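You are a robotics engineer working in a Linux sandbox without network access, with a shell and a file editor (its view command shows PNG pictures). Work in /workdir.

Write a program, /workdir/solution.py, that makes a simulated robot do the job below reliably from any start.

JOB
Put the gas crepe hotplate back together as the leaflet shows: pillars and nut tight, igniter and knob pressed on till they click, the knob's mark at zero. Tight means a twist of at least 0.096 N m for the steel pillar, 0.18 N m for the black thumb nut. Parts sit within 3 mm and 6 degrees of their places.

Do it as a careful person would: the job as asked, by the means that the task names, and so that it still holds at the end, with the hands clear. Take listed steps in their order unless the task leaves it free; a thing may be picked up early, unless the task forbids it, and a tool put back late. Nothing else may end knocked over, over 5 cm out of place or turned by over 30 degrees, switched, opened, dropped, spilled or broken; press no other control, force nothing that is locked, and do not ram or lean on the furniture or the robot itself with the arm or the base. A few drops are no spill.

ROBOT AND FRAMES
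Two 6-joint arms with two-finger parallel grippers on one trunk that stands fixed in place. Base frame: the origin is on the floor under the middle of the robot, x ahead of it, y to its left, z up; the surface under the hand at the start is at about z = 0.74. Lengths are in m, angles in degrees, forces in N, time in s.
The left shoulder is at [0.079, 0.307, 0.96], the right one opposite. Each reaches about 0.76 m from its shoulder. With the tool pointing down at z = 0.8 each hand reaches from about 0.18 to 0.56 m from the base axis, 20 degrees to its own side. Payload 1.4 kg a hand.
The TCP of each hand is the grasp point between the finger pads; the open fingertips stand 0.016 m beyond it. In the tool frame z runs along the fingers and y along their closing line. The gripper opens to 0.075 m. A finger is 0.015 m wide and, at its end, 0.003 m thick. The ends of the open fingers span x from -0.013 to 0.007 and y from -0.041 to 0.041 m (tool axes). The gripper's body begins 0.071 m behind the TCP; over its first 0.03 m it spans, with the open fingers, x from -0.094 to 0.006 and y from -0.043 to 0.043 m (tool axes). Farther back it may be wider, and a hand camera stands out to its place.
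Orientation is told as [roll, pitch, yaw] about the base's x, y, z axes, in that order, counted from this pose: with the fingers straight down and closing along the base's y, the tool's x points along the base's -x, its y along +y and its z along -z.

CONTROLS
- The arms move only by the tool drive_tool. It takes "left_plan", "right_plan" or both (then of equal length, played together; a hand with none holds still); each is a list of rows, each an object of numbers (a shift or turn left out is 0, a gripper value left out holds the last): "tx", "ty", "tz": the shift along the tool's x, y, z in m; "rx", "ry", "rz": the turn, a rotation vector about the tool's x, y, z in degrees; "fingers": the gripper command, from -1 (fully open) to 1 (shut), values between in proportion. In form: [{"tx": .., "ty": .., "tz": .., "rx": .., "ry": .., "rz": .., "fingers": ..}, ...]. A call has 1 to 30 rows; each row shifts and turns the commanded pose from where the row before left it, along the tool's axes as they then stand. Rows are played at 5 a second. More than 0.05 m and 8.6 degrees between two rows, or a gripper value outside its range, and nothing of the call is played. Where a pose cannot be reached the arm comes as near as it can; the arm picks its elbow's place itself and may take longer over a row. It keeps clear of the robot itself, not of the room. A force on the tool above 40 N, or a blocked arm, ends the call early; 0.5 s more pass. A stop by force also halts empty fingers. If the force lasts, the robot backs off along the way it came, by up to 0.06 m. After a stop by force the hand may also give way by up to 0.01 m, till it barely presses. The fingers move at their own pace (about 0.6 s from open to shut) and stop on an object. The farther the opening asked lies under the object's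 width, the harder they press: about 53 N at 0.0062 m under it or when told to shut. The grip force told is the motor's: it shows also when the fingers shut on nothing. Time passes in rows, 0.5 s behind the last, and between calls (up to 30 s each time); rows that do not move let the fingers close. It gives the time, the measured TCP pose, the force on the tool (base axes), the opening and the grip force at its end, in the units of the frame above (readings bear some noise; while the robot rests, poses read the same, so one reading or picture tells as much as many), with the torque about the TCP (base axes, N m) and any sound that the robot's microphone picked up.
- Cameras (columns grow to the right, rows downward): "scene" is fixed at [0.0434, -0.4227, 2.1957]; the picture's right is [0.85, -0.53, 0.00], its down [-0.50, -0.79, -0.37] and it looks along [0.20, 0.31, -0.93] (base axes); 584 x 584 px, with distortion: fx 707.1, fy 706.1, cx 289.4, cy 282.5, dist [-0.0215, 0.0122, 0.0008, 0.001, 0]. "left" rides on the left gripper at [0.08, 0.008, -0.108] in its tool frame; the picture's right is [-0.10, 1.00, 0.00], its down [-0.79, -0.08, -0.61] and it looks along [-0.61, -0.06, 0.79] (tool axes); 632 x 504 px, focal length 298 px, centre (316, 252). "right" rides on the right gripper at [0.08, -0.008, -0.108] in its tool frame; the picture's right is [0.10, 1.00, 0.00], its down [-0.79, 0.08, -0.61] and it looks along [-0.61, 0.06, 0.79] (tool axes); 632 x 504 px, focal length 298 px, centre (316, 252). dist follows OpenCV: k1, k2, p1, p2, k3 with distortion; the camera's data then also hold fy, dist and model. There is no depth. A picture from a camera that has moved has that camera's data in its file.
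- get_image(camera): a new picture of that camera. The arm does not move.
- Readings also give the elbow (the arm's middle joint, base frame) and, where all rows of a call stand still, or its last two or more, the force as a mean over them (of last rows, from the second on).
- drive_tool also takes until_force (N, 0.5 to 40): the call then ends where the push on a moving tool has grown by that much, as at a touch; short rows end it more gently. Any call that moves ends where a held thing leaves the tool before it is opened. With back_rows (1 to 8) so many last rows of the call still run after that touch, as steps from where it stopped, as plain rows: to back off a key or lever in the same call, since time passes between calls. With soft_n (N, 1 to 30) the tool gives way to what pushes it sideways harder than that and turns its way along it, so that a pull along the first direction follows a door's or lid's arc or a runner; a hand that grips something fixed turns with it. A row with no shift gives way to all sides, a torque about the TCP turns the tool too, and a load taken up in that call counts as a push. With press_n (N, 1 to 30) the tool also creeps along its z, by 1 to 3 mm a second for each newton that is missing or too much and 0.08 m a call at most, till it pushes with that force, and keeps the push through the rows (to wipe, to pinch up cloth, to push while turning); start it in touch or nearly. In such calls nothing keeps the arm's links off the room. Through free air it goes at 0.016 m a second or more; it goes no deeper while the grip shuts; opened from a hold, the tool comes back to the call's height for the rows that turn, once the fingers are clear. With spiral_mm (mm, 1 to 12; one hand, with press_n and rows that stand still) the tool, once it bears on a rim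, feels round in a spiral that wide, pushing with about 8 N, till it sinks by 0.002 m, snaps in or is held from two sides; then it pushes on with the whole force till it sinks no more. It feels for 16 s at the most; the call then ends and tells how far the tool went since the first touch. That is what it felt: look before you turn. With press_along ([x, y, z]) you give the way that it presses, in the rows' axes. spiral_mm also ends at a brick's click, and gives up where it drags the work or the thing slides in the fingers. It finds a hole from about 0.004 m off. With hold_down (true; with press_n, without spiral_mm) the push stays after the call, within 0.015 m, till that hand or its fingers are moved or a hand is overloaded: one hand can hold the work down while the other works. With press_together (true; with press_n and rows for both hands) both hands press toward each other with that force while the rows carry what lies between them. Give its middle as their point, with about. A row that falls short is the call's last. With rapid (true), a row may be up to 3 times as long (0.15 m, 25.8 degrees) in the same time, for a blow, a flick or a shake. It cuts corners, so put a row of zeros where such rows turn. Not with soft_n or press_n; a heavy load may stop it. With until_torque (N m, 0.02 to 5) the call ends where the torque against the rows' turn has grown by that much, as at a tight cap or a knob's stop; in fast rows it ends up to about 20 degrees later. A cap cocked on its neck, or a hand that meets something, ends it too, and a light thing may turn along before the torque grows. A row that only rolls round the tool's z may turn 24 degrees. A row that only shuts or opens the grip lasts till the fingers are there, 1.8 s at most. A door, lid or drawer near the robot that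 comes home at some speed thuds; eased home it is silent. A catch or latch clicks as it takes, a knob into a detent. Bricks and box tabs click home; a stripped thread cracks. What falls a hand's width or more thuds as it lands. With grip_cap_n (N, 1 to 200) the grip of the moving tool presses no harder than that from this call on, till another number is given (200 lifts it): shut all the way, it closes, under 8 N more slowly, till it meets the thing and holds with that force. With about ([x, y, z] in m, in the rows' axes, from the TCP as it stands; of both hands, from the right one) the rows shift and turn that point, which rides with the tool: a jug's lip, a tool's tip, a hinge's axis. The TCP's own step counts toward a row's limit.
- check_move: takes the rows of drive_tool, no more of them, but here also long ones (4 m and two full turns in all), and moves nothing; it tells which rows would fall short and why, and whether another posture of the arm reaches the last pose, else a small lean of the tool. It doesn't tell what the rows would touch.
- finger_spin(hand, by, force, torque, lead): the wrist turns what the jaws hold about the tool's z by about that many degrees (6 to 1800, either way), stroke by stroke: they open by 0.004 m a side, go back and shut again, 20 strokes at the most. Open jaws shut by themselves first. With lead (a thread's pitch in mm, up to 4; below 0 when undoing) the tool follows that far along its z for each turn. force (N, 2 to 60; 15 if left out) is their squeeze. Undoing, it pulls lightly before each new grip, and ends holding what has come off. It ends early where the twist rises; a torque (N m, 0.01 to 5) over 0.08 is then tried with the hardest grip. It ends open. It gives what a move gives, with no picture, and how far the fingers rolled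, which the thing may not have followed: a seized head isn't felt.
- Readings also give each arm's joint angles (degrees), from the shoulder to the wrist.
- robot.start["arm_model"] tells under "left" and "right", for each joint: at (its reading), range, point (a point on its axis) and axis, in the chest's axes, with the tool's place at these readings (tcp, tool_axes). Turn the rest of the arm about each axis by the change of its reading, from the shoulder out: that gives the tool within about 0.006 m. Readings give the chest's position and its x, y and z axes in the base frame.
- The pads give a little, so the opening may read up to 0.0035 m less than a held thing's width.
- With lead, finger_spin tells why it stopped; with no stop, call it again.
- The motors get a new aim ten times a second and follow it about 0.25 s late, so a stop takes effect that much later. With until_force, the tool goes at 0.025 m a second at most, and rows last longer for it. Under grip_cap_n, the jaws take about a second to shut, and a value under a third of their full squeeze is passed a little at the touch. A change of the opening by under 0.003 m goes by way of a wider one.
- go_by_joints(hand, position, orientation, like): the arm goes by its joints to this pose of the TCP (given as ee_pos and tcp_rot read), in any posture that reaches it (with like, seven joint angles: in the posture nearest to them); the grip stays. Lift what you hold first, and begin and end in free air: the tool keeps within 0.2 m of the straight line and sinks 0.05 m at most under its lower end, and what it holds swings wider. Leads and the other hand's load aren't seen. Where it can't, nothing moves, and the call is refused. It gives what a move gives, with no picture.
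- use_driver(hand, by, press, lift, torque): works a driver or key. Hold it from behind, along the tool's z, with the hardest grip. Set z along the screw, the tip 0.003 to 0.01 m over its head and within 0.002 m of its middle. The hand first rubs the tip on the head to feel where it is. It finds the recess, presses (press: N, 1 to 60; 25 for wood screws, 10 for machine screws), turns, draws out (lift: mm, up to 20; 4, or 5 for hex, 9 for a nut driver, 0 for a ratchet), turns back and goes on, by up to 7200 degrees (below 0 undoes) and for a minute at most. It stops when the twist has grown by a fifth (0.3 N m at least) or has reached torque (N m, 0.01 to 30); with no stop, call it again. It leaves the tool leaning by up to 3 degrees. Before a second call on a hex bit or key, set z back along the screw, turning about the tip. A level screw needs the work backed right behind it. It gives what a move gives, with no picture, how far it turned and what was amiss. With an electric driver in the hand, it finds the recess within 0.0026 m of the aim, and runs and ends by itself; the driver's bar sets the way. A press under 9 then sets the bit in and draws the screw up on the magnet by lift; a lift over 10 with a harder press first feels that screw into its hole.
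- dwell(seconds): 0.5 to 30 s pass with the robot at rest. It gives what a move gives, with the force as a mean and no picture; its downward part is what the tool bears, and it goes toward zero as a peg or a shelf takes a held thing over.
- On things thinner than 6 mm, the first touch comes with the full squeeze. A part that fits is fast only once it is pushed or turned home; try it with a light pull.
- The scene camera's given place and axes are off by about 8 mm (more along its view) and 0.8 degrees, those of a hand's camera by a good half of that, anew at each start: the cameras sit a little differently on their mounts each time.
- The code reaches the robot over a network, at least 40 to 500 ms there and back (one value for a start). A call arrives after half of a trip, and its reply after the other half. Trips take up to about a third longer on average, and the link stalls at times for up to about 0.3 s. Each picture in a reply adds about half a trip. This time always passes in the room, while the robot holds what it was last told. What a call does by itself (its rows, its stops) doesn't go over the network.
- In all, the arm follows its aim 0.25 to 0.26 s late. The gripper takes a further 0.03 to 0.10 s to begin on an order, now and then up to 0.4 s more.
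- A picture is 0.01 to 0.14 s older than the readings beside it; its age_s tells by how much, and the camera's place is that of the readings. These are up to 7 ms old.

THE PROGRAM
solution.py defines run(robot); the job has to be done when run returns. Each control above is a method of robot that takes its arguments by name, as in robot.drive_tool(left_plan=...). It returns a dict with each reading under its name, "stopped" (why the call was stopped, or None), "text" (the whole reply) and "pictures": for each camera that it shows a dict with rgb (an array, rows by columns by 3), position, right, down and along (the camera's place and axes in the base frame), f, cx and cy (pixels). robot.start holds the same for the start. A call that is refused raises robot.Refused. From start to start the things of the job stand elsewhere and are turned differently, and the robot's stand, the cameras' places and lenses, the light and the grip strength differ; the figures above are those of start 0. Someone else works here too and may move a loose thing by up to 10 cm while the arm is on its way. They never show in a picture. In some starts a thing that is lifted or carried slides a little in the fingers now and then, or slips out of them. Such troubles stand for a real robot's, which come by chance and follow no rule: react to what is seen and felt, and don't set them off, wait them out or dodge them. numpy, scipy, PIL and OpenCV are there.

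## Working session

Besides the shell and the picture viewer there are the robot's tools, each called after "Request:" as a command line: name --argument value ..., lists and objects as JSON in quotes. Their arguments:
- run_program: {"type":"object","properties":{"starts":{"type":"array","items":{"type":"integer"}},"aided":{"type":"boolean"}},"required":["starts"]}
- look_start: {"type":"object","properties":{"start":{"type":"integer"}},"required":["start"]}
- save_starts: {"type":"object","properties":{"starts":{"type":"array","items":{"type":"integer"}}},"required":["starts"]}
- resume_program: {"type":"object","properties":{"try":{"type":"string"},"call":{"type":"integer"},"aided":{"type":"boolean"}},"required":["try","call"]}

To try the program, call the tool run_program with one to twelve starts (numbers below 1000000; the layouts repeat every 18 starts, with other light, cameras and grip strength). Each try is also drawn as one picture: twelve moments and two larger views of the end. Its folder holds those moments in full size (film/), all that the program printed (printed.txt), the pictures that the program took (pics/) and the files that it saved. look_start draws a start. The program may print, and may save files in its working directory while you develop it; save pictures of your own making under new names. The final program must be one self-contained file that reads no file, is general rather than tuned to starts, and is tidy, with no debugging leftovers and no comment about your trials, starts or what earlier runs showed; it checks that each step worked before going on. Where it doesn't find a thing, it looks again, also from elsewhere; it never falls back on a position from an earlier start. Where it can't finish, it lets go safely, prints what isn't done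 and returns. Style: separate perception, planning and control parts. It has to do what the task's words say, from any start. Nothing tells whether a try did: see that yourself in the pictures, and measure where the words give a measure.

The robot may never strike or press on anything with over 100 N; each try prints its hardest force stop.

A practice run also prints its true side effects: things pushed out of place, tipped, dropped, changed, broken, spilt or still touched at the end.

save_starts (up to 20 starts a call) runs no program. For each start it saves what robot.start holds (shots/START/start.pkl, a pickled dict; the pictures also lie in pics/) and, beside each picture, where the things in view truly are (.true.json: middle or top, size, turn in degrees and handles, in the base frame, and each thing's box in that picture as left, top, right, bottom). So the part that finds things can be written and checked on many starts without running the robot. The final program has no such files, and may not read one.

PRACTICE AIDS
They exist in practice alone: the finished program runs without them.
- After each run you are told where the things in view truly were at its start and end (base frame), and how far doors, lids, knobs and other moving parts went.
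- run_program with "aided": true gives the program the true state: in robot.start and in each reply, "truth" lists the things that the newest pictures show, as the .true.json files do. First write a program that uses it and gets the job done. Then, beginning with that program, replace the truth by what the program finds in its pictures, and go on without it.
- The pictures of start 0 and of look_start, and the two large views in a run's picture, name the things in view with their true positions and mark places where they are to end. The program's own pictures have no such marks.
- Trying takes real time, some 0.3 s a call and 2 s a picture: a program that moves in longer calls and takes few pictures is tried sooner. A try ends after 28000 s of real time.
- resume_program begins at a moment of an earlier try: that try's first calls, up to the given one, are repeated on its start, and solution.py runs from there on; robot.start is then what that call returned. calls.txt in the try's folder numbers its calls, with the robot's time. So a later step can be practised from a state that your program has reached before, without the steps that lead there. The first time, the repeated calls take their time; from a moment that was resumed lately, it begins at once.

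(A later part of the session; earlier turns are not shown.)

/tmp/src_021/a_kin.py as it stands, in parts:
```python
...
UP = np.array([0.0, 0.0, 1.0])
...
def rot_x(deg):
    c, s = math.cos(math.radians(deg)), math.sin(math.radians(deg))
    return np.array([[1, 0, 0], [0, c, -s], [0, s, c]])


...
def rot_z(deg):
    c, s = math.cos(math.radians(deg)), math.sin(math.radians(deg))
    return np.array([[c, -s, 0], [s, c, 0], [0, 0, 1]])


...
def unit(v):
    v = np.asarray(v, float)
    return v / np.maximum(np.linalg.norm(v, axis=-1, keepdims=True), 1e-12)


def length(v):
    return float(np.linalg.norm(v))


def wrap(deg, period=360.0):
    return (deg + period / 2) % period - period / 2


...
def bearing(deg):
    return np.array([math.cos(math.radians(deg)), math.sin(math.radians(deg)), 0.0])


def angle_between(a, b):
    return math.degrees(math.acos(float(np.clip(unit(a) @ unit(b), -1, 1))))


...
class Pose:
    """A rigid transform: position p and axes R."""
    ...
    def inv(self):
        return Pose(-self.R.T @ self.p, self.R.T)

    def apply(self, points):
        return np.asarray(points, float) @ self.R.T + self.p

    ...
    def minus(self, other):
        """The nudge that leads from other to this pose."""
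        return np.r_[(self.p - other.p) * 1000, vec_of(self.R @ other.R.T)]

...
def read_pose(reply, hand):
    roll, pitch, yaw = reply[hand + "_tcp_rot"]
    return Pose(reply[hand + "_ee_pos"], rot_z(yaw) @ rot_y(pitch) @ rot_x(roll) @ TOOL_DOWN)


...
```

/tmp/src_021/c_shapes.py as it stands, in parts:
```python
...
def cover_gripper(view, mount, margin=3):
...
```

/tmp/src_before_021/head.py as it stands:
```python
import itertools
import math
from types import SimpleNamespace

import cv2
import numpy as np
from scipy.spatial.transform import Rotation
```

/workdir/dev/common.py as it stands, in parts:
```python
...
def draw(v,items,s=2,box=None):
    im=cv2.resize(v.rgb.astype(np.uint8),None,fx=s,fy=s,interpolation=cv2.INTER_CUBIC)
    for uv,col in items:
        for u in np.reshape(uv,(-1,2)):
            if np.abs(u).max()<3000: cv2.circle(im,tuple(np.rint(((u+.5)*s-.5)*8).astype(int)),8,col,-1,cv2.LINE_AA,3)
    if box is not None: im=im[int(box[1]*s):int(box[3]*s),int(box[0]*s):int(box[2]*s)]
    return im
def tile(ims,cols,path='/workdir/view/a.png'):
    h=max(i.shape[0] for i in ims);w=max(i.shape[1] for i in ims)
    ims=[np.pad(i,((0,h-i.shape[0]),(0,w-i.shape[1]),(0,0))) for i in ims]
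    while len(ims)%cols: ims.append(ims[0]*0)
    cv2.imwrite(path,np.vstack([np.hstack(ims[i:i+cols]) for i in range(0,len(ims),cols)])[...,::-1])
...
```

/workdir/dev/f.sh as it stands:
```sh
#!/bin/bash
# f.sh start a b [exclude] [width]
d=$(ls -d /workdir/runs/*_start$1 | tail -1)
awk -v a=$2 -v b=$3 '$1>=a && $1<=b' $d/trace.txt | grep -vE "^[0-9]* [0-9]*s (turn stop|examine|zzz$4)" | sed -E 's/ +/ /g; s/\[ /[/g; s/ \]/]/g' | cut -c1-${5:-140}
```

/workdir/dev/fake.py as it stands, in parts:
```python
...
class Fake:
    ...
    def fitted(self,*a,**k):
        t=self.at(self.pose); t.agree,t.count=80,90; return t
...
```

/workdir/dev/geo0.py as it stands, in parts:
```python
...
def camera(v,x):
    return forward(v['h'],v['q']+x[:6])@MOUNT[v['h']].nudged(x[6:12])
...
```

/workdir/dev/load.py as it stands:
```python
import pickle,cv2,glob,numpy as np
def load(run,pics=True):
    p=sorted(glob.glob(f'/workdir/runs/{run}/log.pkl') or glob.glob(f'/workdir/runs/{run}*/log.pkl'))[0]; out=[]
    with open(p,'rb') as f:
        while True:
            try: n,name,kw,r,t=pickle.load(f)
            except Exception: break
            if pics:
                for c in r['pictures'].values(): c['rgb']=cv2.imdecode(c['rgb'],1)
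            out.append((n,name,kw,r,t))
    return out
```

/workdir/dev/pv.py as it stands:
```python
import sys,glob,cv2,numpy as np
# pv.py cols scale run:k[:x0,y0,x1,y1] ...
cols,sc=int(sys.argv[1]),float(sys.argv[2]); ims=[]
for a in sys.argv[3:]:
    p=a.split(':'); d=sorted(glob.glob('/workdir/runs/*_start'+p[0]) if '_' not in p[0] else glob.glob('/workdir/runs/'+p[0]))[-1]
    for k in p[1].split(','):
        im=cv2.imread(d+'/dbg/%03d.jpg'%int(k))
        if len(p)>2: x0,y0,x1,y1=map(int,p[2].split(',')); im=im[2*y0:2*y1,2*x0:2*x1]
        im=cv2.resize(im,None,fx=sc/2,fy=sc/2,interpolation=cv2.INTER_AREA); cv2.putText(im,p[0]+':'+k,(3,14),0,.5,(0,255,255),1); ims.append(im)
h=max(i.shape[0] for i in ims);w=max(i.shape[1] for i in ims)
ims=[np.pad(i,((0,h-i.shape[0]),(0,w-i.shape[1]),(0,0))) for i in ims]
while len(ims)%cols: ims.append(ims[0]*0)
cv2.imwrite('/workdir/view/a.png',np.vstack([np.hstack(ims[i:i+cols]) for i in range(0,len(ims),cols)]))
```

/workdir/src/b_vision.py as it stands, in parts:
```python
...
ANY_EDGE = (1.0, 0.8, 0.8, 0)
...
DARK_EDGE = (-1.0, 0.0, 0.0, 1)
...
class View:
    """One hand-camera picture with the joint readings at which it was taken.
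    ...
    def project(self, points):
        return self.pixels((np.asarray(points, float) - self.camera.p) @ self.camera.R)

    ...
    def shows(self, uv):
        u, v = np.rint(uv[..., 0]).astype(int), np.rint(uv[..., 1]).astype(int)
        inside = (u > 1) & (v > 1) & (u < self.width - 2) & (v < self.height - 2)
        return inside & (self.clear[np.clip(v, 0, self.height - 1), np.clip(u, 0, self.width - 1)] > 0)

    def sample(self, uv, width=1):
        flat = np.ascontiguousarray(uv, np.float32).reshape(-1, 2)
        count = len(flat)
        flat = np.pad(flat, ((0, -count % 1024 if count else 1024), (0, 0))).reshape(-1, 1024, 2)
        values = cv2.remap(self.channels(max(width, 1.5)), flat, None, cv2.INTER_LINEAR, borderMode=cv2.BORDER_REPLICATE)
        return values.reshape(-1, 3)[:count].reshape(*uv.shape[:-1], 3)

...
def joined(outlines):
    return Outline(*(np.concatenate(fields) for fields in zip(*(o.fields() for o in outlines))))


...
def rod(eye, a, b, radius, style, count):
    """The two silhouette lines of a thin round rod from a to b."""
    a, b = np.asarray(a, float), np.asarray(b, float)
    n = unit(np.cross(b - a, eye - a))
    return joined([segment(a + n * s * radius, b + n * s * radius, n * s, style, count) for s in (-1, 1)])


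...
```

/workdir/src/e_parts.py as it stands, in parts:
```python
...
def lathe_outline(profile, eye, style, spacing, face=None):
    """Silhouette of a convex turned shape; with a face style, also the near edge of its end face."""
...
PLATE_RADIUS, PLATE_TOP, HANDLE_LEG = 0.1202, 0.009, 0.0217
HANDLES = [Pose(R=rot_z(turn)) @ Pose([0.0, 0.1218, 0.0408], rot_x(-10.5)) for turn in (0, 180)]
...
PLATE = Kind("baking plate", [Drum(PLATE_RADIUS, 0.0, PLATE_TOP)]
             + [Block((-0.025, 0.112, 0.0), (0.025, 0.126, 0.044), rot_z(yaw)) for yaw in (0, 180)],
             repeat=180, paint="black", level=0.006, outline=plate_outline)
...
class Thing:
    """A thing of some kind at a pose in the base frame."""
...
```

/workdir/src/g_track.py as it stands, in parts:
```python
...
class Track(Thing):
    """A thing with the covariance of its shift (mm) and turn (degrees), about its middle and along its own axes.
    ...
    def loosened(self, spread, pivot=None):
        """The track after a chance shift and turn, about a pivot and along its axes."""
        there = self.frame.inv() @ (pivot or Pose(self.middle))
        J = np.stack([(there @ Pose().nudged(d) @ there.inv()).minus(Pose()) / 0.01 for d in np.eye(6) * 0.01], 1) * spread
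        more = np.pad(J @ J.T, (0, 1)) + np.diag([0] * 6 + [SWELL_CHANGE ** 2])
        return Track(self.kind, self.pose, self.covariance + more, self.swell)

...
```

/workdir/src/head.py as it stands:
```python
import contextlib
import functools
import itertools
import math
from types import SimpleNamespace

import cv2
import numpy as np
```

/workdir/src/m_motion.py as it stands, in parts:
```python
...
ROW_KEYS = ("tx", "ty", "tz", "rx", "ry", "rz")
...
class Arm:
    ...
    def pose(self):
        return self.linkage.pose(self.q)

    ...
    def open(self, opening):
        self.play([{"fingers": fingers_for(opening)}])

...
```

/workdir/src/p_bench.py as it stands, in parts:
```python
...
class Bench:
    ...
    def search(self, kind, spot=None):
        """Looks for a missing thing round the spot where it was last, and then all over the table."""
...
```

```bash
cd /workdir/dev; cat > z12.py <<'EOF'
from common import *
import pickle,re
D=pickle.load(open('/tmp/plates.pkl','rb'))
def true_pose(d):
    m=re.search(r'tru \[([^\]]*)\]',d['line'])
    if not m: return None
    e=np.array(m.group(1).split(),float)/1000; est=Pose(*d['est']); mid=Thing(PLATE,est).middle-e
    R=rot_z(est.yaw); return Pose(mid-UP*PLATE.height/2,R)
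def view_of(d):
    p=dict(d['pic']); p['rgb']=cv2.imdecode(p['rgb'],1); v=View(p,d['hand'],d['w']); v.camera=Pose(*d['camera']); v.mount=Pose(*d['mount']); return v
if __name__=='__main__':
  rows=[];ims=[]
  for d in D:
    if d['tag'] not in('lookout','check') or ' True ' not in d['line'] or d['truth']['tilt']>0 or abs(d['truth']['foot_top_z'][0]-.841)>.0005: continue
    T=true_pose(d); v=view_of(d); eye=T.inv().apply(v.camera.p)
    for a in range(0,360,4):
        rs=np.arange(.108,.134,.0002); pts=T.apply(bearing(a)*rs[:,None]+UP*.007); uv=v.project(pts)
        if not v.shows(uv).all() or uv[:,1].max()>270: continue
        g=v.sample(uv)[:,0]; dg=np.gradient(g); i=np.argmax(dg)
        if g[-15:].mean()-g[:15].mean()<25 or g[:15].std()>4: continue
        # half-level crossing
        lo=g[max(i-14,0):max(i-7,1)].min(); hi=g[i+6:i+14].max() if i+7<len(g) else g[-1]
        w=np.maximum(dg[max(i-8,0):i+9],0)**2; r=(rs[max(i-8,0):i+9]*w).sum()/w.sum()
        P=bearing(a)*r+UP*.007; ray=P-eye; k=(ray@bearing(a))/ray[2]
        rows.append((k,r*1000,a,int(d['run']),d['tag']=='check'))
  rows=np.array(rows); print(len(rows))
  for lo in np.arange(-2,1.4,.15):
    s=(rows[:,0]>=lo)&(rows[:,0]<lo+.15)
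    if s.sum()>8: print('%.2f'%(lo+.075),s.sum(),np.percentile(rows[s,1],[25,50,75]).round(1))
EOF
python3 z12.py; python3 -c "
from common import *
print(PLATE.height)"; sed -n 184,190p ../src/e_parts.py
```

```text
2595
-1.93 44 [126.2 126.9 127.5]
-1.78 63 [125.9 126.5 127. ]
-1.63 68 [125.3 125.8 126.3]
-1.48 63 [124.6 125.2 125.6]
-1.33 65 [124.3 124.6 124.9]
-1.18 97 [123.2 124.  124.4]
-1.03 98 [122.6 123.4 123.8]
-0.88 129 [122.2 122.9 123.3]
-0.73 110 [121.7 122.4 122.8]
-0.58 152 [121.  121.6 122.4]
-0.43 130 [120.6 121.2 124.9]
-0.28 153 [120.  120.4 121.6]
-0.13 228 [119.1 119.6 120.2]
0.02 224 [118.6 119.3 119.7]
0.17 196 [119.  119.4 120. ]
0.32 220 [119.6 120.1 121.4]
0.47 229 [120.3 125.6 128.3]
0.62 183 [119.6 119.8 120.4]
0.77 49 [120.  120.3 123.4]
0.92 15 [119.7 120.  120.1]
1.07 10 [120.  120.2 120.3]
0.044
PLATE = Kind("baking plate", [Drum(PLATE_RADIUS, 0.0, PLATE_TOP)]
             + [Block((-0.025, 0.112, 0.0), (0.025, 0.126, 0.044), rot_z(yaw)) for yaw in (0, 180)],
             repeat=180, paint="black", level=0.006, outline=plate_outline)
BOARD = Kind("peg board", [Block((-0.028, -0.1, 0.0), (0.028, 0.1, BOARD_TOP)), Block((-0.004, -0.08, 0.0), (0.004, 0.08, 0.021))],
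             repeat=180, paint="beech", level=0.011, outline=board_outline)
LEAFLET = Kind("leaflet", [Block((0.0, -0.21, 0.0), (0.012, 0.21, 0.3), rot_y(29))],
               repeat=360, paint="grey", level=0.003, outline=leaflet_outline)
```

```bash
cd /workdir/dev; cat > z13.py <<'EOF'
from z12 import *
import z12
def outl(R,zb,zt,hy=.1218,hz=.0408,tilt=-10.5):
    H=[Pose(R=rot_z(turn)) @ Pose([0.0, hy, hz], rot_x(tilt)) for turn in (0, 180)]
    def f(eye):
        rods = [((-0.015, 0, 0), (0.015, 0, 0))] + [((x, 0, -0.006), (x, 0, -0.028)) for x in (-HANDLE_LEG, HANDLE_LEG)]
        return lathe_outline([(R,zb),(R,zt)],eye,DARK_EDGE,.007)+joined([rod(eye,*h.apply(e),.0027,ANY_EDGE,6) for h in H for e in rods])
    return f
VS=[]
for d in D:
    T=true_pose(d)
    if T is None or d['truth']['tilt']>1 or (d['tag'] in('lookout','check') and ' True ' not in d['line']): continue
    v=view_of(d); cover_gripper(v) if 'cover_gripper' in globals() else None
    VS.append((d,T,v))
if __name__=='__main__':
  for par in [(.1202,0,.009),(.1197,.006,.011),(.1197,.006,.011,.1235),(.1197,.005,.0105,.1235),(.1197,.004,.0105,.1235)]:
    PLATE.outline=outl(*par); res={}
    for d,T,v in VS[::2]:
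        s=Track(PLATE,Pose(*d['est'])).loosened((3,3,2,1,1,3)).fitted(v,[],(7,5,3,2))
        e=(s.middle-Thing(PLATE,T).middle)*1000; aw=unit((T.p-v.camera.p)*[1,1,0])
        res.setdefault(d['tag'],[]).append((e@aw,e@np.cross(UP,aw),e[2],s.share,wrap(2*(s.pose.yaw-(d['truth']['yaw']-d['body']['yaw'])))/2))
    print(par)
    for k,r in res.items(): r=np.array(r); print('  ',k,len(r),np.median(r,0).round(2),r.std(0).round(2))
EOF
grep -n "def place_view" -A22 ../src/d_calib.py; python3 z13.py
```

```text
84:    def place_view(self, view):
85-        """Gives the view its calibrated camera pose and masks the robot's own parts."""
86-        view.mount = self.mount(view.hand)
87-        view.camera = self.linkage(view.hand).pose(view.q) @ view.mount
88-        view.clear[:] = 1
89-        cover_gripper(view, view.mount)
90-        cover_deck(view)
91-        return view
92-
93-    def learn_mount(self, views):
94-        """Measures where the camera sits from the fingers' outline in views of one empty hand."""
95-        hand = views[0].hand
96-        for view in views:
97-            view.clear[:] = 1
98-        sights = [(view, lambda eye, w=view.opening: finger_outline(w), lambda x: MOUNT[hand].nudged(x).inv())
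99-                  for view in views]
100-        guesses = [[x, y, z, 0, 0, 0] for x, y, z in itertools.product((-4, 4), (-3, 3), (-6, 6))]
101-        fits = [fit_edges(sights[:2], guess, 0, MOUNT_SPREAD, (16, 10, 6, 4, 2)) for guess in guesses]
102-        x, information, agree, count = fit_edges(sights, max(fits, key=lambda f: f[2])[0], 0, MOUNT_SPREAD, (4, 3, 2))
103-        if agree > 0.6 * count:
104-            weights = self.weights(information, np.array([0.6, 0.4, 0.6, 0.3, 0.3, 0.2]))
105-            self.add(self.SLOT[hand] + np.arange(10, 16), lambda mount: weights @ (mount - x))
106-        for view in views:Traceback (most recent call last):
  File "/workdir/dev/z13.py", line 13, in <module>
    v=view_of(d); cover_gripper(v) if 'cover_gripper' in globals() else None
                  ~~~~~~~~~~~~~^^^
TypeError: cover_gripper() missing 1 required positional argument: 'mount'
```

```bash
cd /workdir/dev; sed -i "s/cover_gripper(v) if 'cover_gripper' in globals() else None/cover_gripper(v,v.mount)/" z13.py; time python3 z13.py
```

```text
(0.1202, 0, 0.009)
   watch 24 [-1.68 -0.59  1.46  0.75  0.  ] [1.89 2.24 1.23 0.04 1.77]
   check 13 [ 0.94 -0.36  0.46  0.74 -0.34] [6.15 0.55 0.85 0.15 2.09]
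   lookout 81 [ 3.47 -0.5   0.66  0.59  1.62] [1.88 1.12 0.88 0.05 2.03]
(0.1197, 0.006, 0.011)
   watch 24 [-0.35 -0.22  0.28  0.75 -0.16] [2.48 2.61 1.51 0.04 1.89]
   check 13 [ 0.29 -0.07 -0.58  0.8  -0.52] [6.24 0.6  0.71 0.16 2.18]
   lookout 81 [ 0.91 -0.49 -0.68  0.68  1.9 ] [1.78 0.99 0.82 0.08 1.98]
(0.1197, 0.006, 0.011, 0.1235)
   watch 24 [ 0.12 -0.52  0.77  0.72  0.05] [1.66 2.43 1.09 0.04 1.84]
   check 13 [ 0.28 -0.31 -1.16  0.73 -1.43] [6.93 0.56 0.71 0.14 2.33]
   lookout 81 [ 1.59 -0.06 -1.09  0.66  1.65] [1.42 0.67 0.74 0.05 2.28]
(0.1197, 0.005, 0.0105, 0.1235)
   watch 24 [ 0.43 -0.13  1.05  0.72  0.11] [1.7  2.31 1.1  0.04 1.83]
   check 13 [ 0.34 -0.18 -0.54  0.73 -1.42] [6.85 0.49 0.75 0.14 2.27]
   lookout 81 [ 1.73 -0.13 -0.5   0.66  1.65] [1.45 0.63 0.77 0.05 2.32]
(0.1197, 0.004, 0.0105, 0.1235)
   watch 24 [ 0.41 -0.06  1.    0.72  0.05] [1.8  2.3  1.13 0.04 1.88]
   check 13 [ 0.35 -0.24 -0.38  0.74 -1.37] [6.74 0.4  0.71 0.13 2.21]
   lookout 81 [ 1.97 -0.15 -0.33  0.66  1.63] [1.34 0.8  0.77 0.05 2.28]
real	0m22.845s
user	0m22.175s
sys	0m0.767s
```

```bash
cd /workdir/dev; cat > z14.py <<'EOF'
from z13 import *
import pickle
BY={}
def true2(d,T):
    B=pickle.load(open(glob.glob('/workdir/runs/02[23]_start'+d['run'])[-1]+'/found.pkl','rb'))
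    return Pose(T.p,rot_z(Pose(B[0],B[1]).yaw+d['truth']['yaw']-d['body']['yaw']))
if __name__=='__main__':
  f=outl(.1197,.006,.011); ims=[]
  sel=[x for x in VS if x[0]['tag']=='check'][::3][:6]+[x for x in VS if x[0]['tag']=='lookout'][::25][:6]
  for d,T,v in sel:
    T=true2(d,T); uv=v.project(T.apply(f(T.inv().apply(v.camera.p)).points))
    c=min((v.project(T.apply(h.p-UP*.012)) for h in HANDLES),key=lambda c:c[1]); c=np.clip(c,[50,50],[582,454]).astype(int)
    ims.append(draw(v,[(uv,(0,255,0))],3,(c[0]-50,c[1]-45,c[0]+50,c[1]+45)))
  tile(ims,4)
EOF
python3 z14.py
```

```text
(no output)
```

View /workdir/view/a.png

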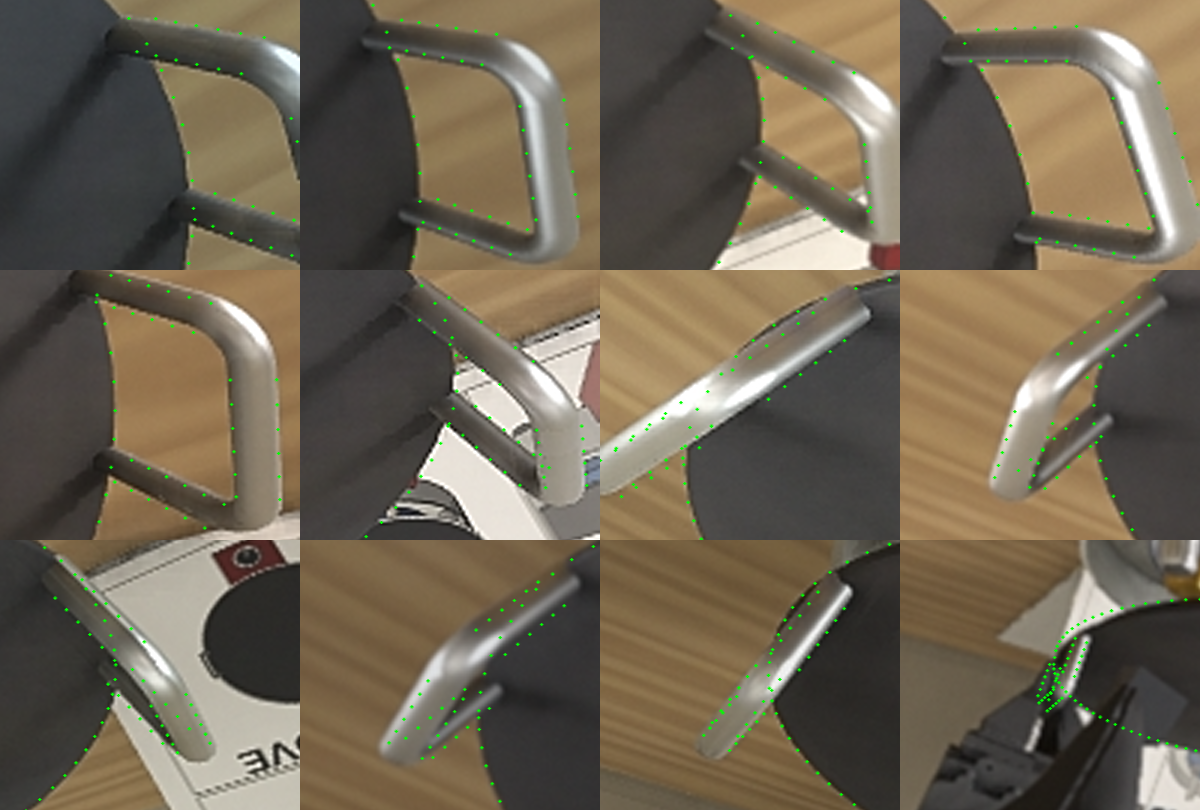

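```bash
cd /workdir/dev; cat > z15.py <<'EOF'
from z14 import *
for par in [(.1197,.006,.011),(.1197,.0062,.0105),(.1197,.0065,.011,.1213,.0412),(.1197,.007,.011,.1213,.0412),(.1195,.0065,.0115,.1213,.0412)]:
    PLATE.outline=outl(*par); res={}
    for d,T,v in VS[::2]:
        T=true2(d,T)
        s=Track(PLATE,Pose(*d['est'])).loosened((3,3,2,1,1,3)).fitted(v,[],(7,5,3,2),200)
        e=(s.middle-Thing(PLATE,T).middle)*1000; aw=unit((T.p-v.camera.p)*[1,1,0])
        res.setdefault(d['tag'],[]).append((e@aw,e@np.cross(UP,aw),e[2],s.share,wrap(2*(s.pose.yaw-T.yaw))/2))
    print(par)
    for k,r in res.items(): r=np.array(r); print('  ',k,len(r),np.median(r,0).round(2),((np.percentile(r,90,0)-np.percentile(r,10,0))/2.56).round(2))
EOF
python3 z15.py; cd ..; for s in 186 188 195 196 197; do echo "=== $s"; d=$(ls -d runs/*_start$s | tail -1); awk '/== .*plate/{f=1} /== .*knob/{f=0} f' $d/trace.txt | grep -E "==|laid|check|!!" | sed -E 's/ +/ /g; s/\[ /[/g; s/ \]/]/g' | cut -c1-130 | head -14; done
```

```text
(0.1197, 0.006, 0.011)
   watch 24 [-0.46 -0.32  0.33  0.75 -0.14] [2.22 2.53 1.47 0.04 0.51]
   check 13 [ 0.29 -0.27 -0.61  0.81 -0.13] [0.49 0.4  0.52 0.04 0.71]
   lookout 81 [ 0.65 -0.55 -0.48  0.72  0.13] [0.47 0.62 0.45 0.05 0.65]
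(0.1197, 0.0062, 0.0105)
   watch 24 [-0.12 -0.15  0.63  0.76 -0.14] [2.09 2.68 1.26 0.04 0.46]
   check 13 [ 0.33 -0.26 -0.12  0.8  -0.06] [0.43 0.37 0.5  0.06 0.51]
   lookout 81 [ 0.45 -0.49 -0.14  0.73  0.13] [0.44 0.61 0.45 0.05 0.64]
(0.1197, 0.0065, 0.011, 0.1213, 0.0412)
   watch 24 [-1.66 -0.61  0.3   0.74  0.05] [2.08 2.46 1.21 0.04 0.38]
   check 13 [ 0.18 -0.22 -0.51  0.77  0.23] [0.47 0.35 0.45 0.08 0.71]
   lookout 81 [ 0.31 -0.56 -0.38  0.68  0.43] [0.46 0.72 0.44 0.04 1.37]
(0.1197, 0.007, 0.011, 0.1213, 0.0412)
   watch 24 [-1.63 -0.55  0.17  0.74  0.  ] [2.22 2.59 1.17 0.04 0.6 ]
   check 13 [ 0.13 -0.2  -0.54  0.77  0.23] [0.42 0.34 0.47 0.06 0.66]
   lookout 81 [ 0.24 -0.53 -0.51  0.69  0.25] [0.4  0.66 0.46 0.04 0.86]
(0.1195, 0.0065, 0.0115, 0.1213, 0.0412)
   watch 24 [-1.36 -0.61  0.09  0.75 -0.15] [2.21 2.67 1.33 0.03 0.61]
   check 13 [-0.02 -0.22 -0.71  0.8   0.09] [0.43 0.4  0.47 0.05 0.59]
   lookout 81 [ 0.16 -0.59 -0.63  0.69  0.21] [0.48 0.65 0.45 0.04 1.17]
=== 186
982 2535s == baking plate left True cost 1.3 lean 18/18 [476.8 488.1 741.4] 
1011 2600s laid [2.8 2.6 0.1 -0.5 -0. 0.4] 
1020 2620s laid [2.2 1.7 1.2 -0.4 -1.1 -0.2] 
1029 2640s laid [1. -0.3 2.3 -0.4 -0.6 0.3] 
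1035 2655s check True 0.78/84 [-1.7 -2.5 -0.4 0.8 0.1 1.2] tru [0.8 -0.5 -0.4] T0 Y-92 z101 #195
1035 2655s !! the baking plate sits askew 
1035 2655s == baking plate left True cost 0.9 lean 18/18 [463.1 180.4 842.1] 
1061 2710s laid [-0.3 1.5 0.2 0.4 -0.2 -0.1] 
1070 2730s laid [-1.2 0.6 0.2 0.3 -0.3 -0.1] 
1076 2745s check True 0.79/90 [-2.2 0.8 -0.1 0.7 0. 0.4] tru [0.3 -0.2 -0.1] T0 Y-93 z101 #209
=== 188
815 1945s == baking plate left True cost 3.2 lean 36/36 [607.2 320. 741.] 
845 2010s laid [1.8 3. -2.9 1.5 -0. 0.3] 
854 2031s laid [-0.8 3.3 -4.7 2.3 -0.2 -0.1] 
862 2050s laid [0.2 0.2 0.1 0.5 -0.3 0.] 
868 2063s check True 0.60/154 [2. 0.2 0.8 0. 0.2 1.8] tru [3.6 -0.8 0.8] T0 Y-90 z101 #170
=== 195
749 1837s == baking plate left True cost 1.8 lean 27/27 [569.6 344. 740.9] 
777 1896s laid [1.7 2. 0.1 -0.2 0.4 0.2] 
786 1916s laid [1.5 0.8 0.1 -0.2 0.5 -0.1] 
795 1937s laid [2.7 1.7 -1.3 -0.2 -0. -0.3] 
804 1957s laid [1.9 2.1 -0.7 -0.4 -0. -0.4] 
810 1970s check True 0.60/160 [-0.1 1.1 0.8 -0.1 0.3 1.4] tru [2.5 -0.8 0.8] T0 Y-87 z101 #163
=== 196
750 1761s == baking plate left True cost 5.2 lean 36/36 [583. 497.4 740.2] 
780 1825s laid [-0.8 -2.2 -0.7 0.3 -1.2 0.5] 
787 1839s laid [-1.2 -2.7 -0.7 -0.6 -1.3 0.5] 
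796 1857s laid [-8.4 4.5 0.4 -0.2 -1.4 0.4] 
805 1876s laid [-17.3 8.5 -1.8 -1.1 0.3 0.4] 
811 1888s check True 0.19/77 [0.6 -0.8 0. -0.1 -0. -4.] tru [26.1 -4. 0.] T0 Y93 z101 #161
813 1892s check True 0.32/94 [-1.3 0.6 -1.4 1.1 1. -2.5] tru [24.6 -3.1 -1.4] T0 Y93 z101 #162
815 1896s check False 0.07/43 [-0.6 1.4 -1.5 1.7 0.7 -0.] tru [25.2 -2.6 -1.5] T0 Y93 z101 #163
815 1896s !! the baking plate sits askew 
815 1896s == baking plate left True cost 1.4 lean 17/18 [558.3 176.3 839.9] 
817 1902s !! a baking plate has been moved 
828 1922s == baking plate right True cost 5.0 lean 45/46 [541.9 177.3 840.9] 
857 1986s laid [3. -3.4 -3.7 -0.6 0.3 -0.4] 
867 2010s laid [1.9 -3.2 -2.1 -0.2 -0.4 -0.1] 
=== 197
898 2014s == baking plate left True cost 1.5 lean 27/27 [569.6 195.2 742.7] 
928 2070s laid [-0.9 -0.2 -3.6 1.8 -0.8 -0.3] 
931 2077s !! the left arm stopped: row 1 (row 1: the arm can't take that pose from this posture; short by 0.0 m and 3.0 degrees) 
967 2168s == baking plate right True cost 1.0 lean 19/18 [544.8 -86.7 843.9] 
995 2222s laid [1.7 -2.1 0.1 -0.1 -0. -0.7] 
1004 2241s laid [0.4 -3.2 -3.7 -1. -1.2 0.1] 
1012 2259s laid [1.6 -2.5 -0.4 -0. -0.5 0.2] 
1020 2275s laid [1.2 0.2 -0.3 0. -0.2 -0.] 
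1026 2289s check True 0.82/80 [-0.8 0.9 1.1 0.1 -0.3 -4.] tru [1.5 -0. 0.1] T0 Y-89 z101 #184
1026 2289s !! the baking plate sits askew 
1026 2289s == baking plate right True cost 0.9 lean 19/18 [545.1 -83.5 844.8] 
1054 2344s laid [3.2 -4.5 -1.7 -0.3 -1.1 0.3] 
1063 2364s laid [0.3 0.5 -0.4 -0.4 -0.8 -0.4] 
1069 2378s check True 0.80/82 [-0.9 0.4 0.8 -0.2 -0.3 1.] tru [1.5 -0.4 -0.2] T0 Y-89 z101 #198
```

```bash
cd /workdir/dev; ./f.sh 196 750 812 '|lookout zz' 150 | cut -c1-150; cat > z16.py <<'EOF'
import sys,pickle,glob,numpy as np
np.set_printoptions(precision=1,suppress=True,linewidth=170)
run=sorted(glob.glob('/workdir/runs/*_start'+sys.argv[1]))[-1]; a,b=int(sys.argv[2]),int(sys.argv[3]); names=sys.argv[4:] 
with open(run+'/log.pkl','rb') as f:
    while True:
        try: n,name,kw,r,t=pickle.load(f)
        except Exception: break
        if n>b: break
        if n>=a and name!='note':
            h='left' if 'left_plan' in kw or kw.get('camera')=='left' else 'right'
            s='%d %s %s'%(n,name[:5],h[0])
            if name=='drive_tool': s+=' %d rows %s q%s F%s w%.1f %s %s'%(len(kw[h+'_plan']),np.array(r.get(h+'_ee_pos',0))*1000,np.array(r.get(h+'_joint angles',0))[[0,1,3,4,5,6]].round().astype(int),np.array(r.get(h+'_wrist_force',0)).round().astype(int),r.get(h+'_width',0)*1000,str(r.get('stopped') or '')[:60],r.get('heard') or '')
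            for x in r.get('truth') or []:
                if name=='get_image' and any(k in x['name'] for k in names): s+=' | %s T%d z%.0f'%((np.array(x['centre'])*1000).astype(int),x['tilt'],x['foot_top_z'][0]*1000-740)
            print(s)
EOF
python3 z16.py 184 738 745 plate; python3 z16.py 197 925 932 plate
```

```text
750 1761s check True 0.82/54 [0.2 -0.1 0.8 -0. 0. 0.] tru [-0.1 -0.1 0.2] T0 Y-52 z76 #141
750 1761s == baking plate left True cost 5.2 lean 36/36 [583. 497.4 740.2] 
752 1767s watch 0.74/89 [-1. -1.7 1. 0.3 -0.2 0.5] tru [0.9 -0.3 0.9] T0 Y82 z0 #142
754 1770s watch 0.74/89 [-0.2 1.1 0. -0. -0.1 -0.1] tru [0.6 0.7 0.9] T0 Y82 z0 #143
757 1779s down [1.1 0.4 1.7 0.1 -0.1 -0.1] q [-7.1 46.7 95.9 0. 90.1 -18.9] 
758 1779s centre 0.72/83 [-0.2 -0.2 -0. -0.1 -0. -0.1] #144
759 1780s grip 5.5 54.3 
760 1780s in hand 0.74|0.74/53 [-1. -0.1 -0.2 -0.2 1.3 0.1] #145
763 1789s lifted [0.3 2.4 -3.4 0.8 -0.3 -0.] [-0.2, -0.7, -7.5] 
765 1795s in hand 0.57|0.80/57 [6.7 0.7 -5.4 -0.9 -1. -3.] SLID #146
765 1795s sight True drift [-1.7 -2.1 -1.9 -0.3 0.3 0.2] part [6.5 1.5 31.3 -1. -0.5 -3.] tru [7.8 2.6 -0.7] T1 Y92 z128 
768 1801s lookout True 0.74/110 [0.5 0.9 -1. -0.6 0.4 1.2] off [7. 2.4 30.3 -0.2 2.4] tru [8.4 3.7 -0.7] T1 Y92 z128 #147
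771 1807s lookout True 0.75/126 [-0.1 1.7 -2. -0.2 -0.1 -0.4] off [-0.1 1.2 10.9 -0.2 0.2] tru [9.4 4.9 -2.1] T1 Y95 z111 #148
774 1814s lookout True 0.68/148 [0.1 0.6 -0.5 0.1 -0.9 0.] off [-0.7 1.5 2.1 1.3 0.7] tru [10.5 7.1 -2.9] T2 Y96 z101 #149
777 1819s lookout True 0.68/138 [-0.8 -0.3 -0.8 0.1 -0.8 0.5] off [-1.1 1.2 0.7 1.4 0.6] tru [11. 7.8 -3.3] T2 Y97 z100 #150
780 1825s lookout True 0.70/141 [1.1 1.6 3.4 1. -1. -0.3] off [-0.8 -2.2 -0.7 1.8 0.4] tru [10.2 7.4 -3.7] T2 Y97 z98 #151
780 1825s laid [-0.8 -2.2 -0.7 0.3 -1.2 0.5] 
782 1830s lookout True 0.71/132 [-1.1 -1. -3.5 -0.8 -0.4 0.1] off [-0.5 -1.3 2.1 -0.8 0.8] tru [9.8 6.6 -2.9] T1 Y96 z103 #152
784 1833s lookout True 0.67/136 [0.6 -0.7 -0.5 -0. -1. -0.] off [0.4 -0.4 0.9 -1.3 0.3] tru [9.6 6.4 -3.1] T2 Y96 z101 #153
787 1839s lookout True 0.66/139 [1.3 1.2 2.9 0.7 -1.5 -0.2] off [-1.2 -2.7 -0.7 2. -0.9] tru [8.8 5.2 -2.7] T3 Y96 z98 #154
787 1839s laid [-1.2 -2.7 -0.7 -0.6 -1.3 0.5] 
790 1846s lookout True 0.65/142 [-0.3 -1.5 -3.1 -0.7 -0.9 0.1] off [-4.6 1.4 0.9 1.5 -0.9] tru [9.5 6.3 -2.1] T2 Y96 z99 #155
793 1852s lookout True 0.71/142 [0.4 0.2 0.1 0. -0.7 0.] off [-6.4 5.5 0.9 1.8 0.4] tru [9.7 6.2 -3.1] T2 Y96 z99 #156
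796 1857s lookout True 0.70/149 [1.1 3.2 3.4 0.8 -0.9 -0.1] off [-8.4 4.5 0.4 2.2 -0.3] tru [7.6 5.3 -2.6] T2 Y96 z98 #157
796 1857s laid [-8.4 4.5 0.4 -0.2 -1.4 0.4] 
799 1865s lookout True 0.65/149 [0.8 -1.6 -2.3 -0.6 -1.6 -0.2] off [-12. 7. 0.9 -2.3 0.9] tru [6.9 5.9 -1.1] T3 Y95 z97 #158
802 1871s lookout True 0.64/143 [1.5 -0.5 -0.3 -0.1 -1.1 0.4] off [-13.9 9. 0.3 2.8 -0.7] tru [7.9 5.9 -1.7] T3 Y94 z97 #159
805 1876s lookout True 0.60/155 [0.9 3.7 4.7 0.8 0.8 0.1] off [-17.3 8.5 -1.8 -0.4 -1.8] tru [7.3 5.6 -1.8] T0 Y94 z101 #160
805 1876s laid [-17.3 8.5 -1.8 -1.1 0.3 0.4] 
811 1888s check True 0.19/77 [0.6 -0.8 0. -0.1 -0. -4.] tru [26.1 -4. 0.] T0 Y93 z101 #161
738 get_i r | [475 -25 787] T0 z0 | [492 -26 865] T1 z100
739 drive l 10 rows [510.7  82.2 879.9] q[22 40 76 40 84 21] F[-3  0 -6] w5.7  
740 drive l 13 rows [510.   86.5 876.9] q[22 40 76 40 84 20] F[ 6 -4  2] w5.7  
741 get_i r | [475 -25 787] T0 z0 | [492 -25 864] T1 z100
742 drive r 13 rows [ 249.  -456.9  980.1] q[-39   4 101  75  92   2] F[ 4 -2  2] w74.6  
743 drive l 2 rows [509.1  88.2 875.5] q[22 40 76 40 85 21] F[ 0 -1  0] w5.7  
744 drive l 1 rows [508.9  86.7 876.5] q[22 40 76 40 84 21] F[ 0 -1 -1] w18.7  
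745 drive l 1 rows [508.9  86.7 876.5] q[22 40 76 40 84 21] F[0 0 0] w18.7  
925 get_i r | [533 -83 787] T0 z0 | [551 -84 864] T1 z100
926 drive l 10 rows [558.7  27.6 879.2] q[27 51 58 41 94 32] F[ 2 -1 -5] w5.7  
927 drive l 17 rows [556.8  29.9 875.1] q[28 51 58 40 94 31] F[-3  2  0] w5.7  
928 get_i r | [533 -83 787] T0 z0 | [551 -83 864] T0 z101
929 drive r 12 rows [ 253.3 -460.5  978.6] q[-40   2 102  72  89  -5] F[3 0 2] w75.0  
930 drive l 2 rows [557.6  31.4 875.2] q[27 51 59 40 94 31] F[-1  0  3] w5.7  
931 drive l 1 rows [557.8  31.1 875.7] q[27 50 59 40 94 31] F[-1  0  0] w18.7  
932 drive l 1 rows [557.8  31.1 875.7] q[27 50 59 40 94 31] F[-1  1 -1] w18.7  
```

```bash
cd /workdir/dev; python3 pv.py 3 0.62 196:146,147,151,157,160,161; cat > z17.py <<'EOF'
from common import *
import pickle
np.set_printoptions(precision=1)
run=sorted(glob.glob('/workdir/runs/*_start'+sys.argv[1]))[-1]; a,b=int(sys.argv[2]),int(sys.argv[3]); h=sys.argv[4]
C=None
with open(run+'/log.pkl','rb') as f:
    while True:
        n,name,kw,r,t=pickle.load(f)
        if n>b: break
        if name=='drive_tool' and h+'_plan' in kw and n>=a:
            M=read_pose(r,h)
            if C is None: C=M; continue
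            for row in kw[h+'_plan']:
                v=np.array([row.get(k,0) for k in ROW_KEYS]); C=C@Pose(v[:3],Rotation.from_rotvec(np.radians(v[3:])).as_matrix())
            print(n,len(kw[h+'_plan']),C.minus(M),r[h+'_wrist_force'],[k for k in r if 'reach' in k])
EOF
head -9 ../src/head.py; python3 z17.py 184 686 750 left
```

```text
import contextlib
import functools
import itertools
import math
from types import SimpleNamespace

import cv2
import numpy as np
Traceback (most recent call last):
  File "/workdir/dev/z17.py", line 14, in <module>
    v=np.array([row.get(k,0) for k in ROW_KEYS]); C=C@Pose(v[:3],Rotation.from_rotvec(np.radians(v[3:])).as_matrix())
                                                                 ^^^^^^^^
NameError: name 'Rotation' is not defined
```

View /workdir/view/a.png

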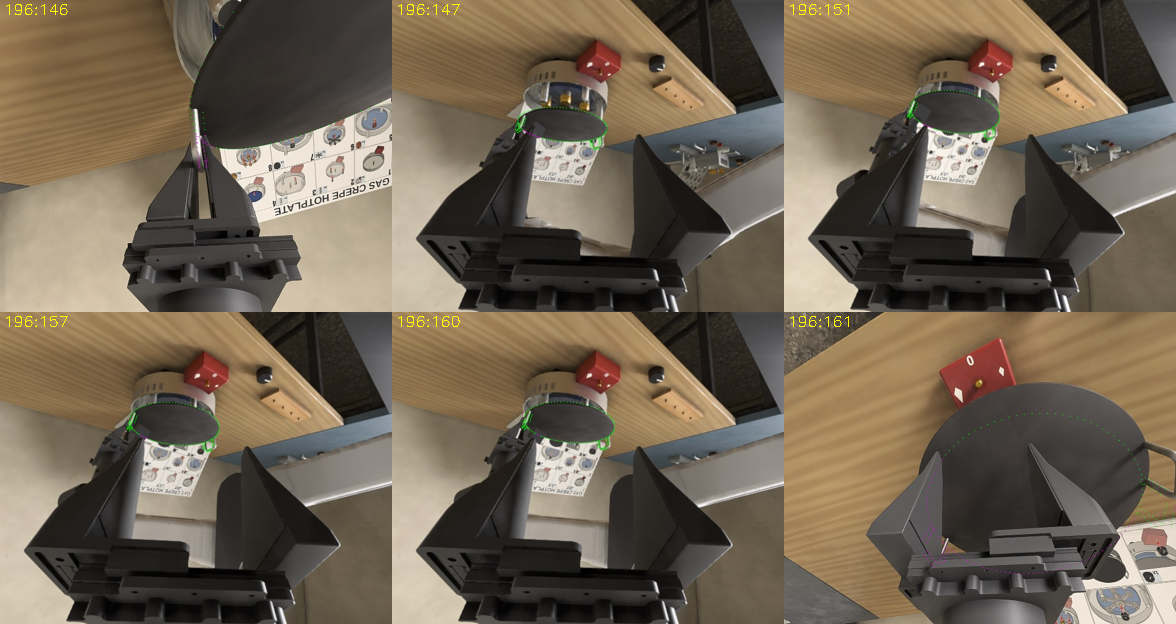

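```bash
cd /workdir/dev; sed -i 's/Rotation.from_rotvec(np.radians(v\[3:\])).as_matrix()/cv2.Rodrigues(np.radians(v[3:]))[0]/' z17.py; python3 z17.py 184 686 750 left | cut -c1-120; cat > z18.py <<'EOF'
from z14 import *
PLATE.outline=outl(.1197,.0062,.0105); res={}
for d,T,v in VS:
    if d['tag']!='lookout': continue
    T=true2(d,T)
    s=Track(PLATE,Pose(*d['est'])).loosened((5,5,3,1,1,3)).fitted(v,[],(7,5,3,2),200)
    e=(s.middle-Thing(PLATE,T).middle)*1000
    res.setdefault((d['run'],d['hand']),[]).append((*e,s.share,wrap(2*(s.pose.yaw-T.yaw))/2,length(T.p-v.camera.p),angle_between(v.camera.p-T.p,UP)))
np.set_printoptions(precision=2)
for k,r in res.items(): r=np.array(r); print(k,len(r),np.median(r,0),r.std(0)[:3])
EOF
python3 z18.py
```

```text
689 10 [-0.   0.2  0.4  0.1 -0.1  0.1] [1.4, -0.8, -0.1] []
691 14 [-0.4 -0.7 -2.5 -0.1  0.3  0. ] [1.3, 0.4, 0.6] []
692 10 [-0.1  0.3 -2.8  0.1  0.2 -0. ] [-2.0, -0.6, 0.1] []
694 1 [-0.7 -0.4 -3.5  0.1  0.5 -0.1] [0.1, 0.7, 0.7] []
696 8 [ 7.5 -6.1 11.2 -2.1 -1.9 -0. ] [-2.0, -0.9, -3.6] []
697 8 [ 12.6 -11.9  24.1  -4.2  -3.6  -0.3] [1.9, 0.2, -6.6] []
698 4 [ 12.4 -11.7  26.8  -4.2  -3.7  -0.3] [-1.3, 0.3, -7.1] []
699 30 [  9.8 -19.9  31.4  -6.9  -3.6  -0.9] [-0.1, 0.6, -5.3] []
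704 15 [  8.5 -20.9  35.   -6.9  -3.4  -1. ] [2.5, -1.2, -3.6] []
705 10 [  8.6 -20.6  34.4  -7.   -3.4  -1. ] [1.1, -0.8, -5.1] []
707 11 [  9.9 -20.1  32.   -6.9  -3.2  -0.9] [3.6, -0.9, -5.9] []
708 10 [  9.4 -20.6  30.   -6.7  -3.1  -0.8] [1.0, -0.3, -5.9] []
710 11 [  9.4 -19.4  30.7  -6.8  -3.1  -0.7] [-7.4, 2.4, -5.7] []
711 10 [  9.  -20.4  29.8  -6.7  -3.2  -0.9] [-0.2, -0.1, -6.2] []
713 10 [  8.9 -20.4  27.8  -6.6  -2.9  -0.9] [4.1, -2.0, -5.8] []
714 13 [-5.   1.5 -6.8  0.7  1.4 -0.4] [7.1, -3.2, 2.1] []
716 22 [  9.2 -20.5  29.5  -6.1  -3.4  -0.9] [-0.1, 0.1, -6.2] []
717 10 [  9.7 -19.9  29.4  -6.2  -3.5  -1. ] [-1.6, 0.5, -6.4] []
719 10 [  9.1 -19.4  27.9  -6.2  -3.1  -1. ] [-1.0, 1.2, -4.8] []
720 10 [  8.8 -18.7  27.2  -6.2  -2.8  -0.8] [-7.8, 3.2, -7.3] []
722 10 [  7.7 -17.3  25.9  -5.9  -2.5  -0.8] [-0.5, 0.7, -4.1] []
723 13 [-8.1  4.1 -9.3  1.4  1.9 -0.5] [-0.3, 0.1, 0.7] []
725 22 [  6.7 -17.7  26.7  -5.7  -2.9  -1.2] [2.2, -0.1, -6.0] []
726 10 [  5.6 -17.9  27.3  -5.4  -2.8  -1.2] [-0.2, -0.1, -6.1] []
728 10 [  6.1 -18.5  26.3  -5.7  -2.7  -1.1] [0.2, -0.2, -5.9] []
729 10 [  5.6 -18.7  25.3  -6.   -2.6  -1.1] [2.7, -1.3, -5.0] []
731 10 [  5.8 -19.2  23.   -5.9  -2.4  -1.1] [-1.4, 0.7, -5.7] []
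732 13 [-11.5   3.2 -11.5   1.8   2.5  -0.8] [5.9, -2.8, 0.3] []
734 22 [  4.7 -18.   24.5  -5.4  -2.3  -1.3] [-0.5, 0.3, -5.4] []
735 10 [  4.3 -17.1  23.   -5.4  -2.2  -1.1] [0.0, 0.7, -5.9] []
737 10 [  3.8 -17.2  23.6  -5.4  -2.   -1.2] [1.2, 0.0, -5.3] []
739 10 [  3.1 -16.8  21.7  -5.3  -1.7  -1.2] [-2.7, 0.0, -5.7] []
740 13 [-13.9   5.7 -13.8   2.3   3.1  -0.9] [6.2, -3.7, 1.9] []
743 2 [-13.9   8.5 -15.1   2.7   3.   -0.9] [0.1, -1.3, 0.2] []
744 1 [-13.7  10.  -16.1   2.9   3.1  -0.9] [-0.4, -0.7, -0.6] ['left hand out of reach, approached as far as the arm ca
745 1 [-13.7  10.  -16.1   2.9   3.1  -0.9] [-0.3, 0.2, -0.1] []
746 1 [-13.7   9.9 -16.1   2.9   3.1  -0.9] [0.6, 0.6, 0.9] []
747 11 [ 3.2 -1.5  1.4  3.   2.7 -0.9] [1.4, -0.9, 0.4] []
748 14 [10.1 -3.2 32.3  3.1  3.3 -0.6] [1.6, 0.1, 0.9] []
('181', 'right') 5 [ 1.01 -0.33  0.29  0.77  0.26  0.28 53.59] [0.29 0.2  0.33]
('183', 'right') 30 [ 0.45 -0.4   0.15  0.78 -0.12  0.28 52.95] [0.27 0.26 0.3 ]
('184', 'right') 14 [ 1.17 -0.63 -0.1   0.75  0.4   0.29 53.78] [0.33 0.25 0.27]
('184', 'left') 14 [ 0.83  0.1  -0.26  0.68 -0.23  0.28 58.54] [0.34 0.25 0.3 ]
('185', 'right') 22 [ 0.73 -0.78  0.07  0.72 -0.02  0.29 53.29] [0.3  0.27 0.31]
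('186', 'right') 16 [ 0.79 -0.06  0.04  0.74  1.23  0.3  62.8 ] [0.31 0.3  0.25]
('188', 'right') 10 [ 0.51 -0.62 -0.24  0.71  0.11  0.28 54.14] [0.23 0.3  0.35]
('195', 'right') 14 [ 0.42 -0.6  -0.37  0.74 -0.22  0.29 53.43] [0.32 0.26 0.19]
('196', 'right') 4 [ 3.84  3.42 -3.21  0.68  0.06  0.52 66.68] [0.72 0.79 0.78]
('196', 'left') 14 [ 0.24 -0.05 -0.41  0.6  -0.38  0.29 53.95] [0.26 0.37 0.29]
('197', 'right') 5 [ 0.6  -1.01 -0.28  0.79  0.31  0.3  54.48] [0.27 0.2  0.34]
('197', 'left') 18 [ 1.3  -0.09 -0.89  0.7   0.24  0.29 58.95] [0.21 0.28 0.34]
```

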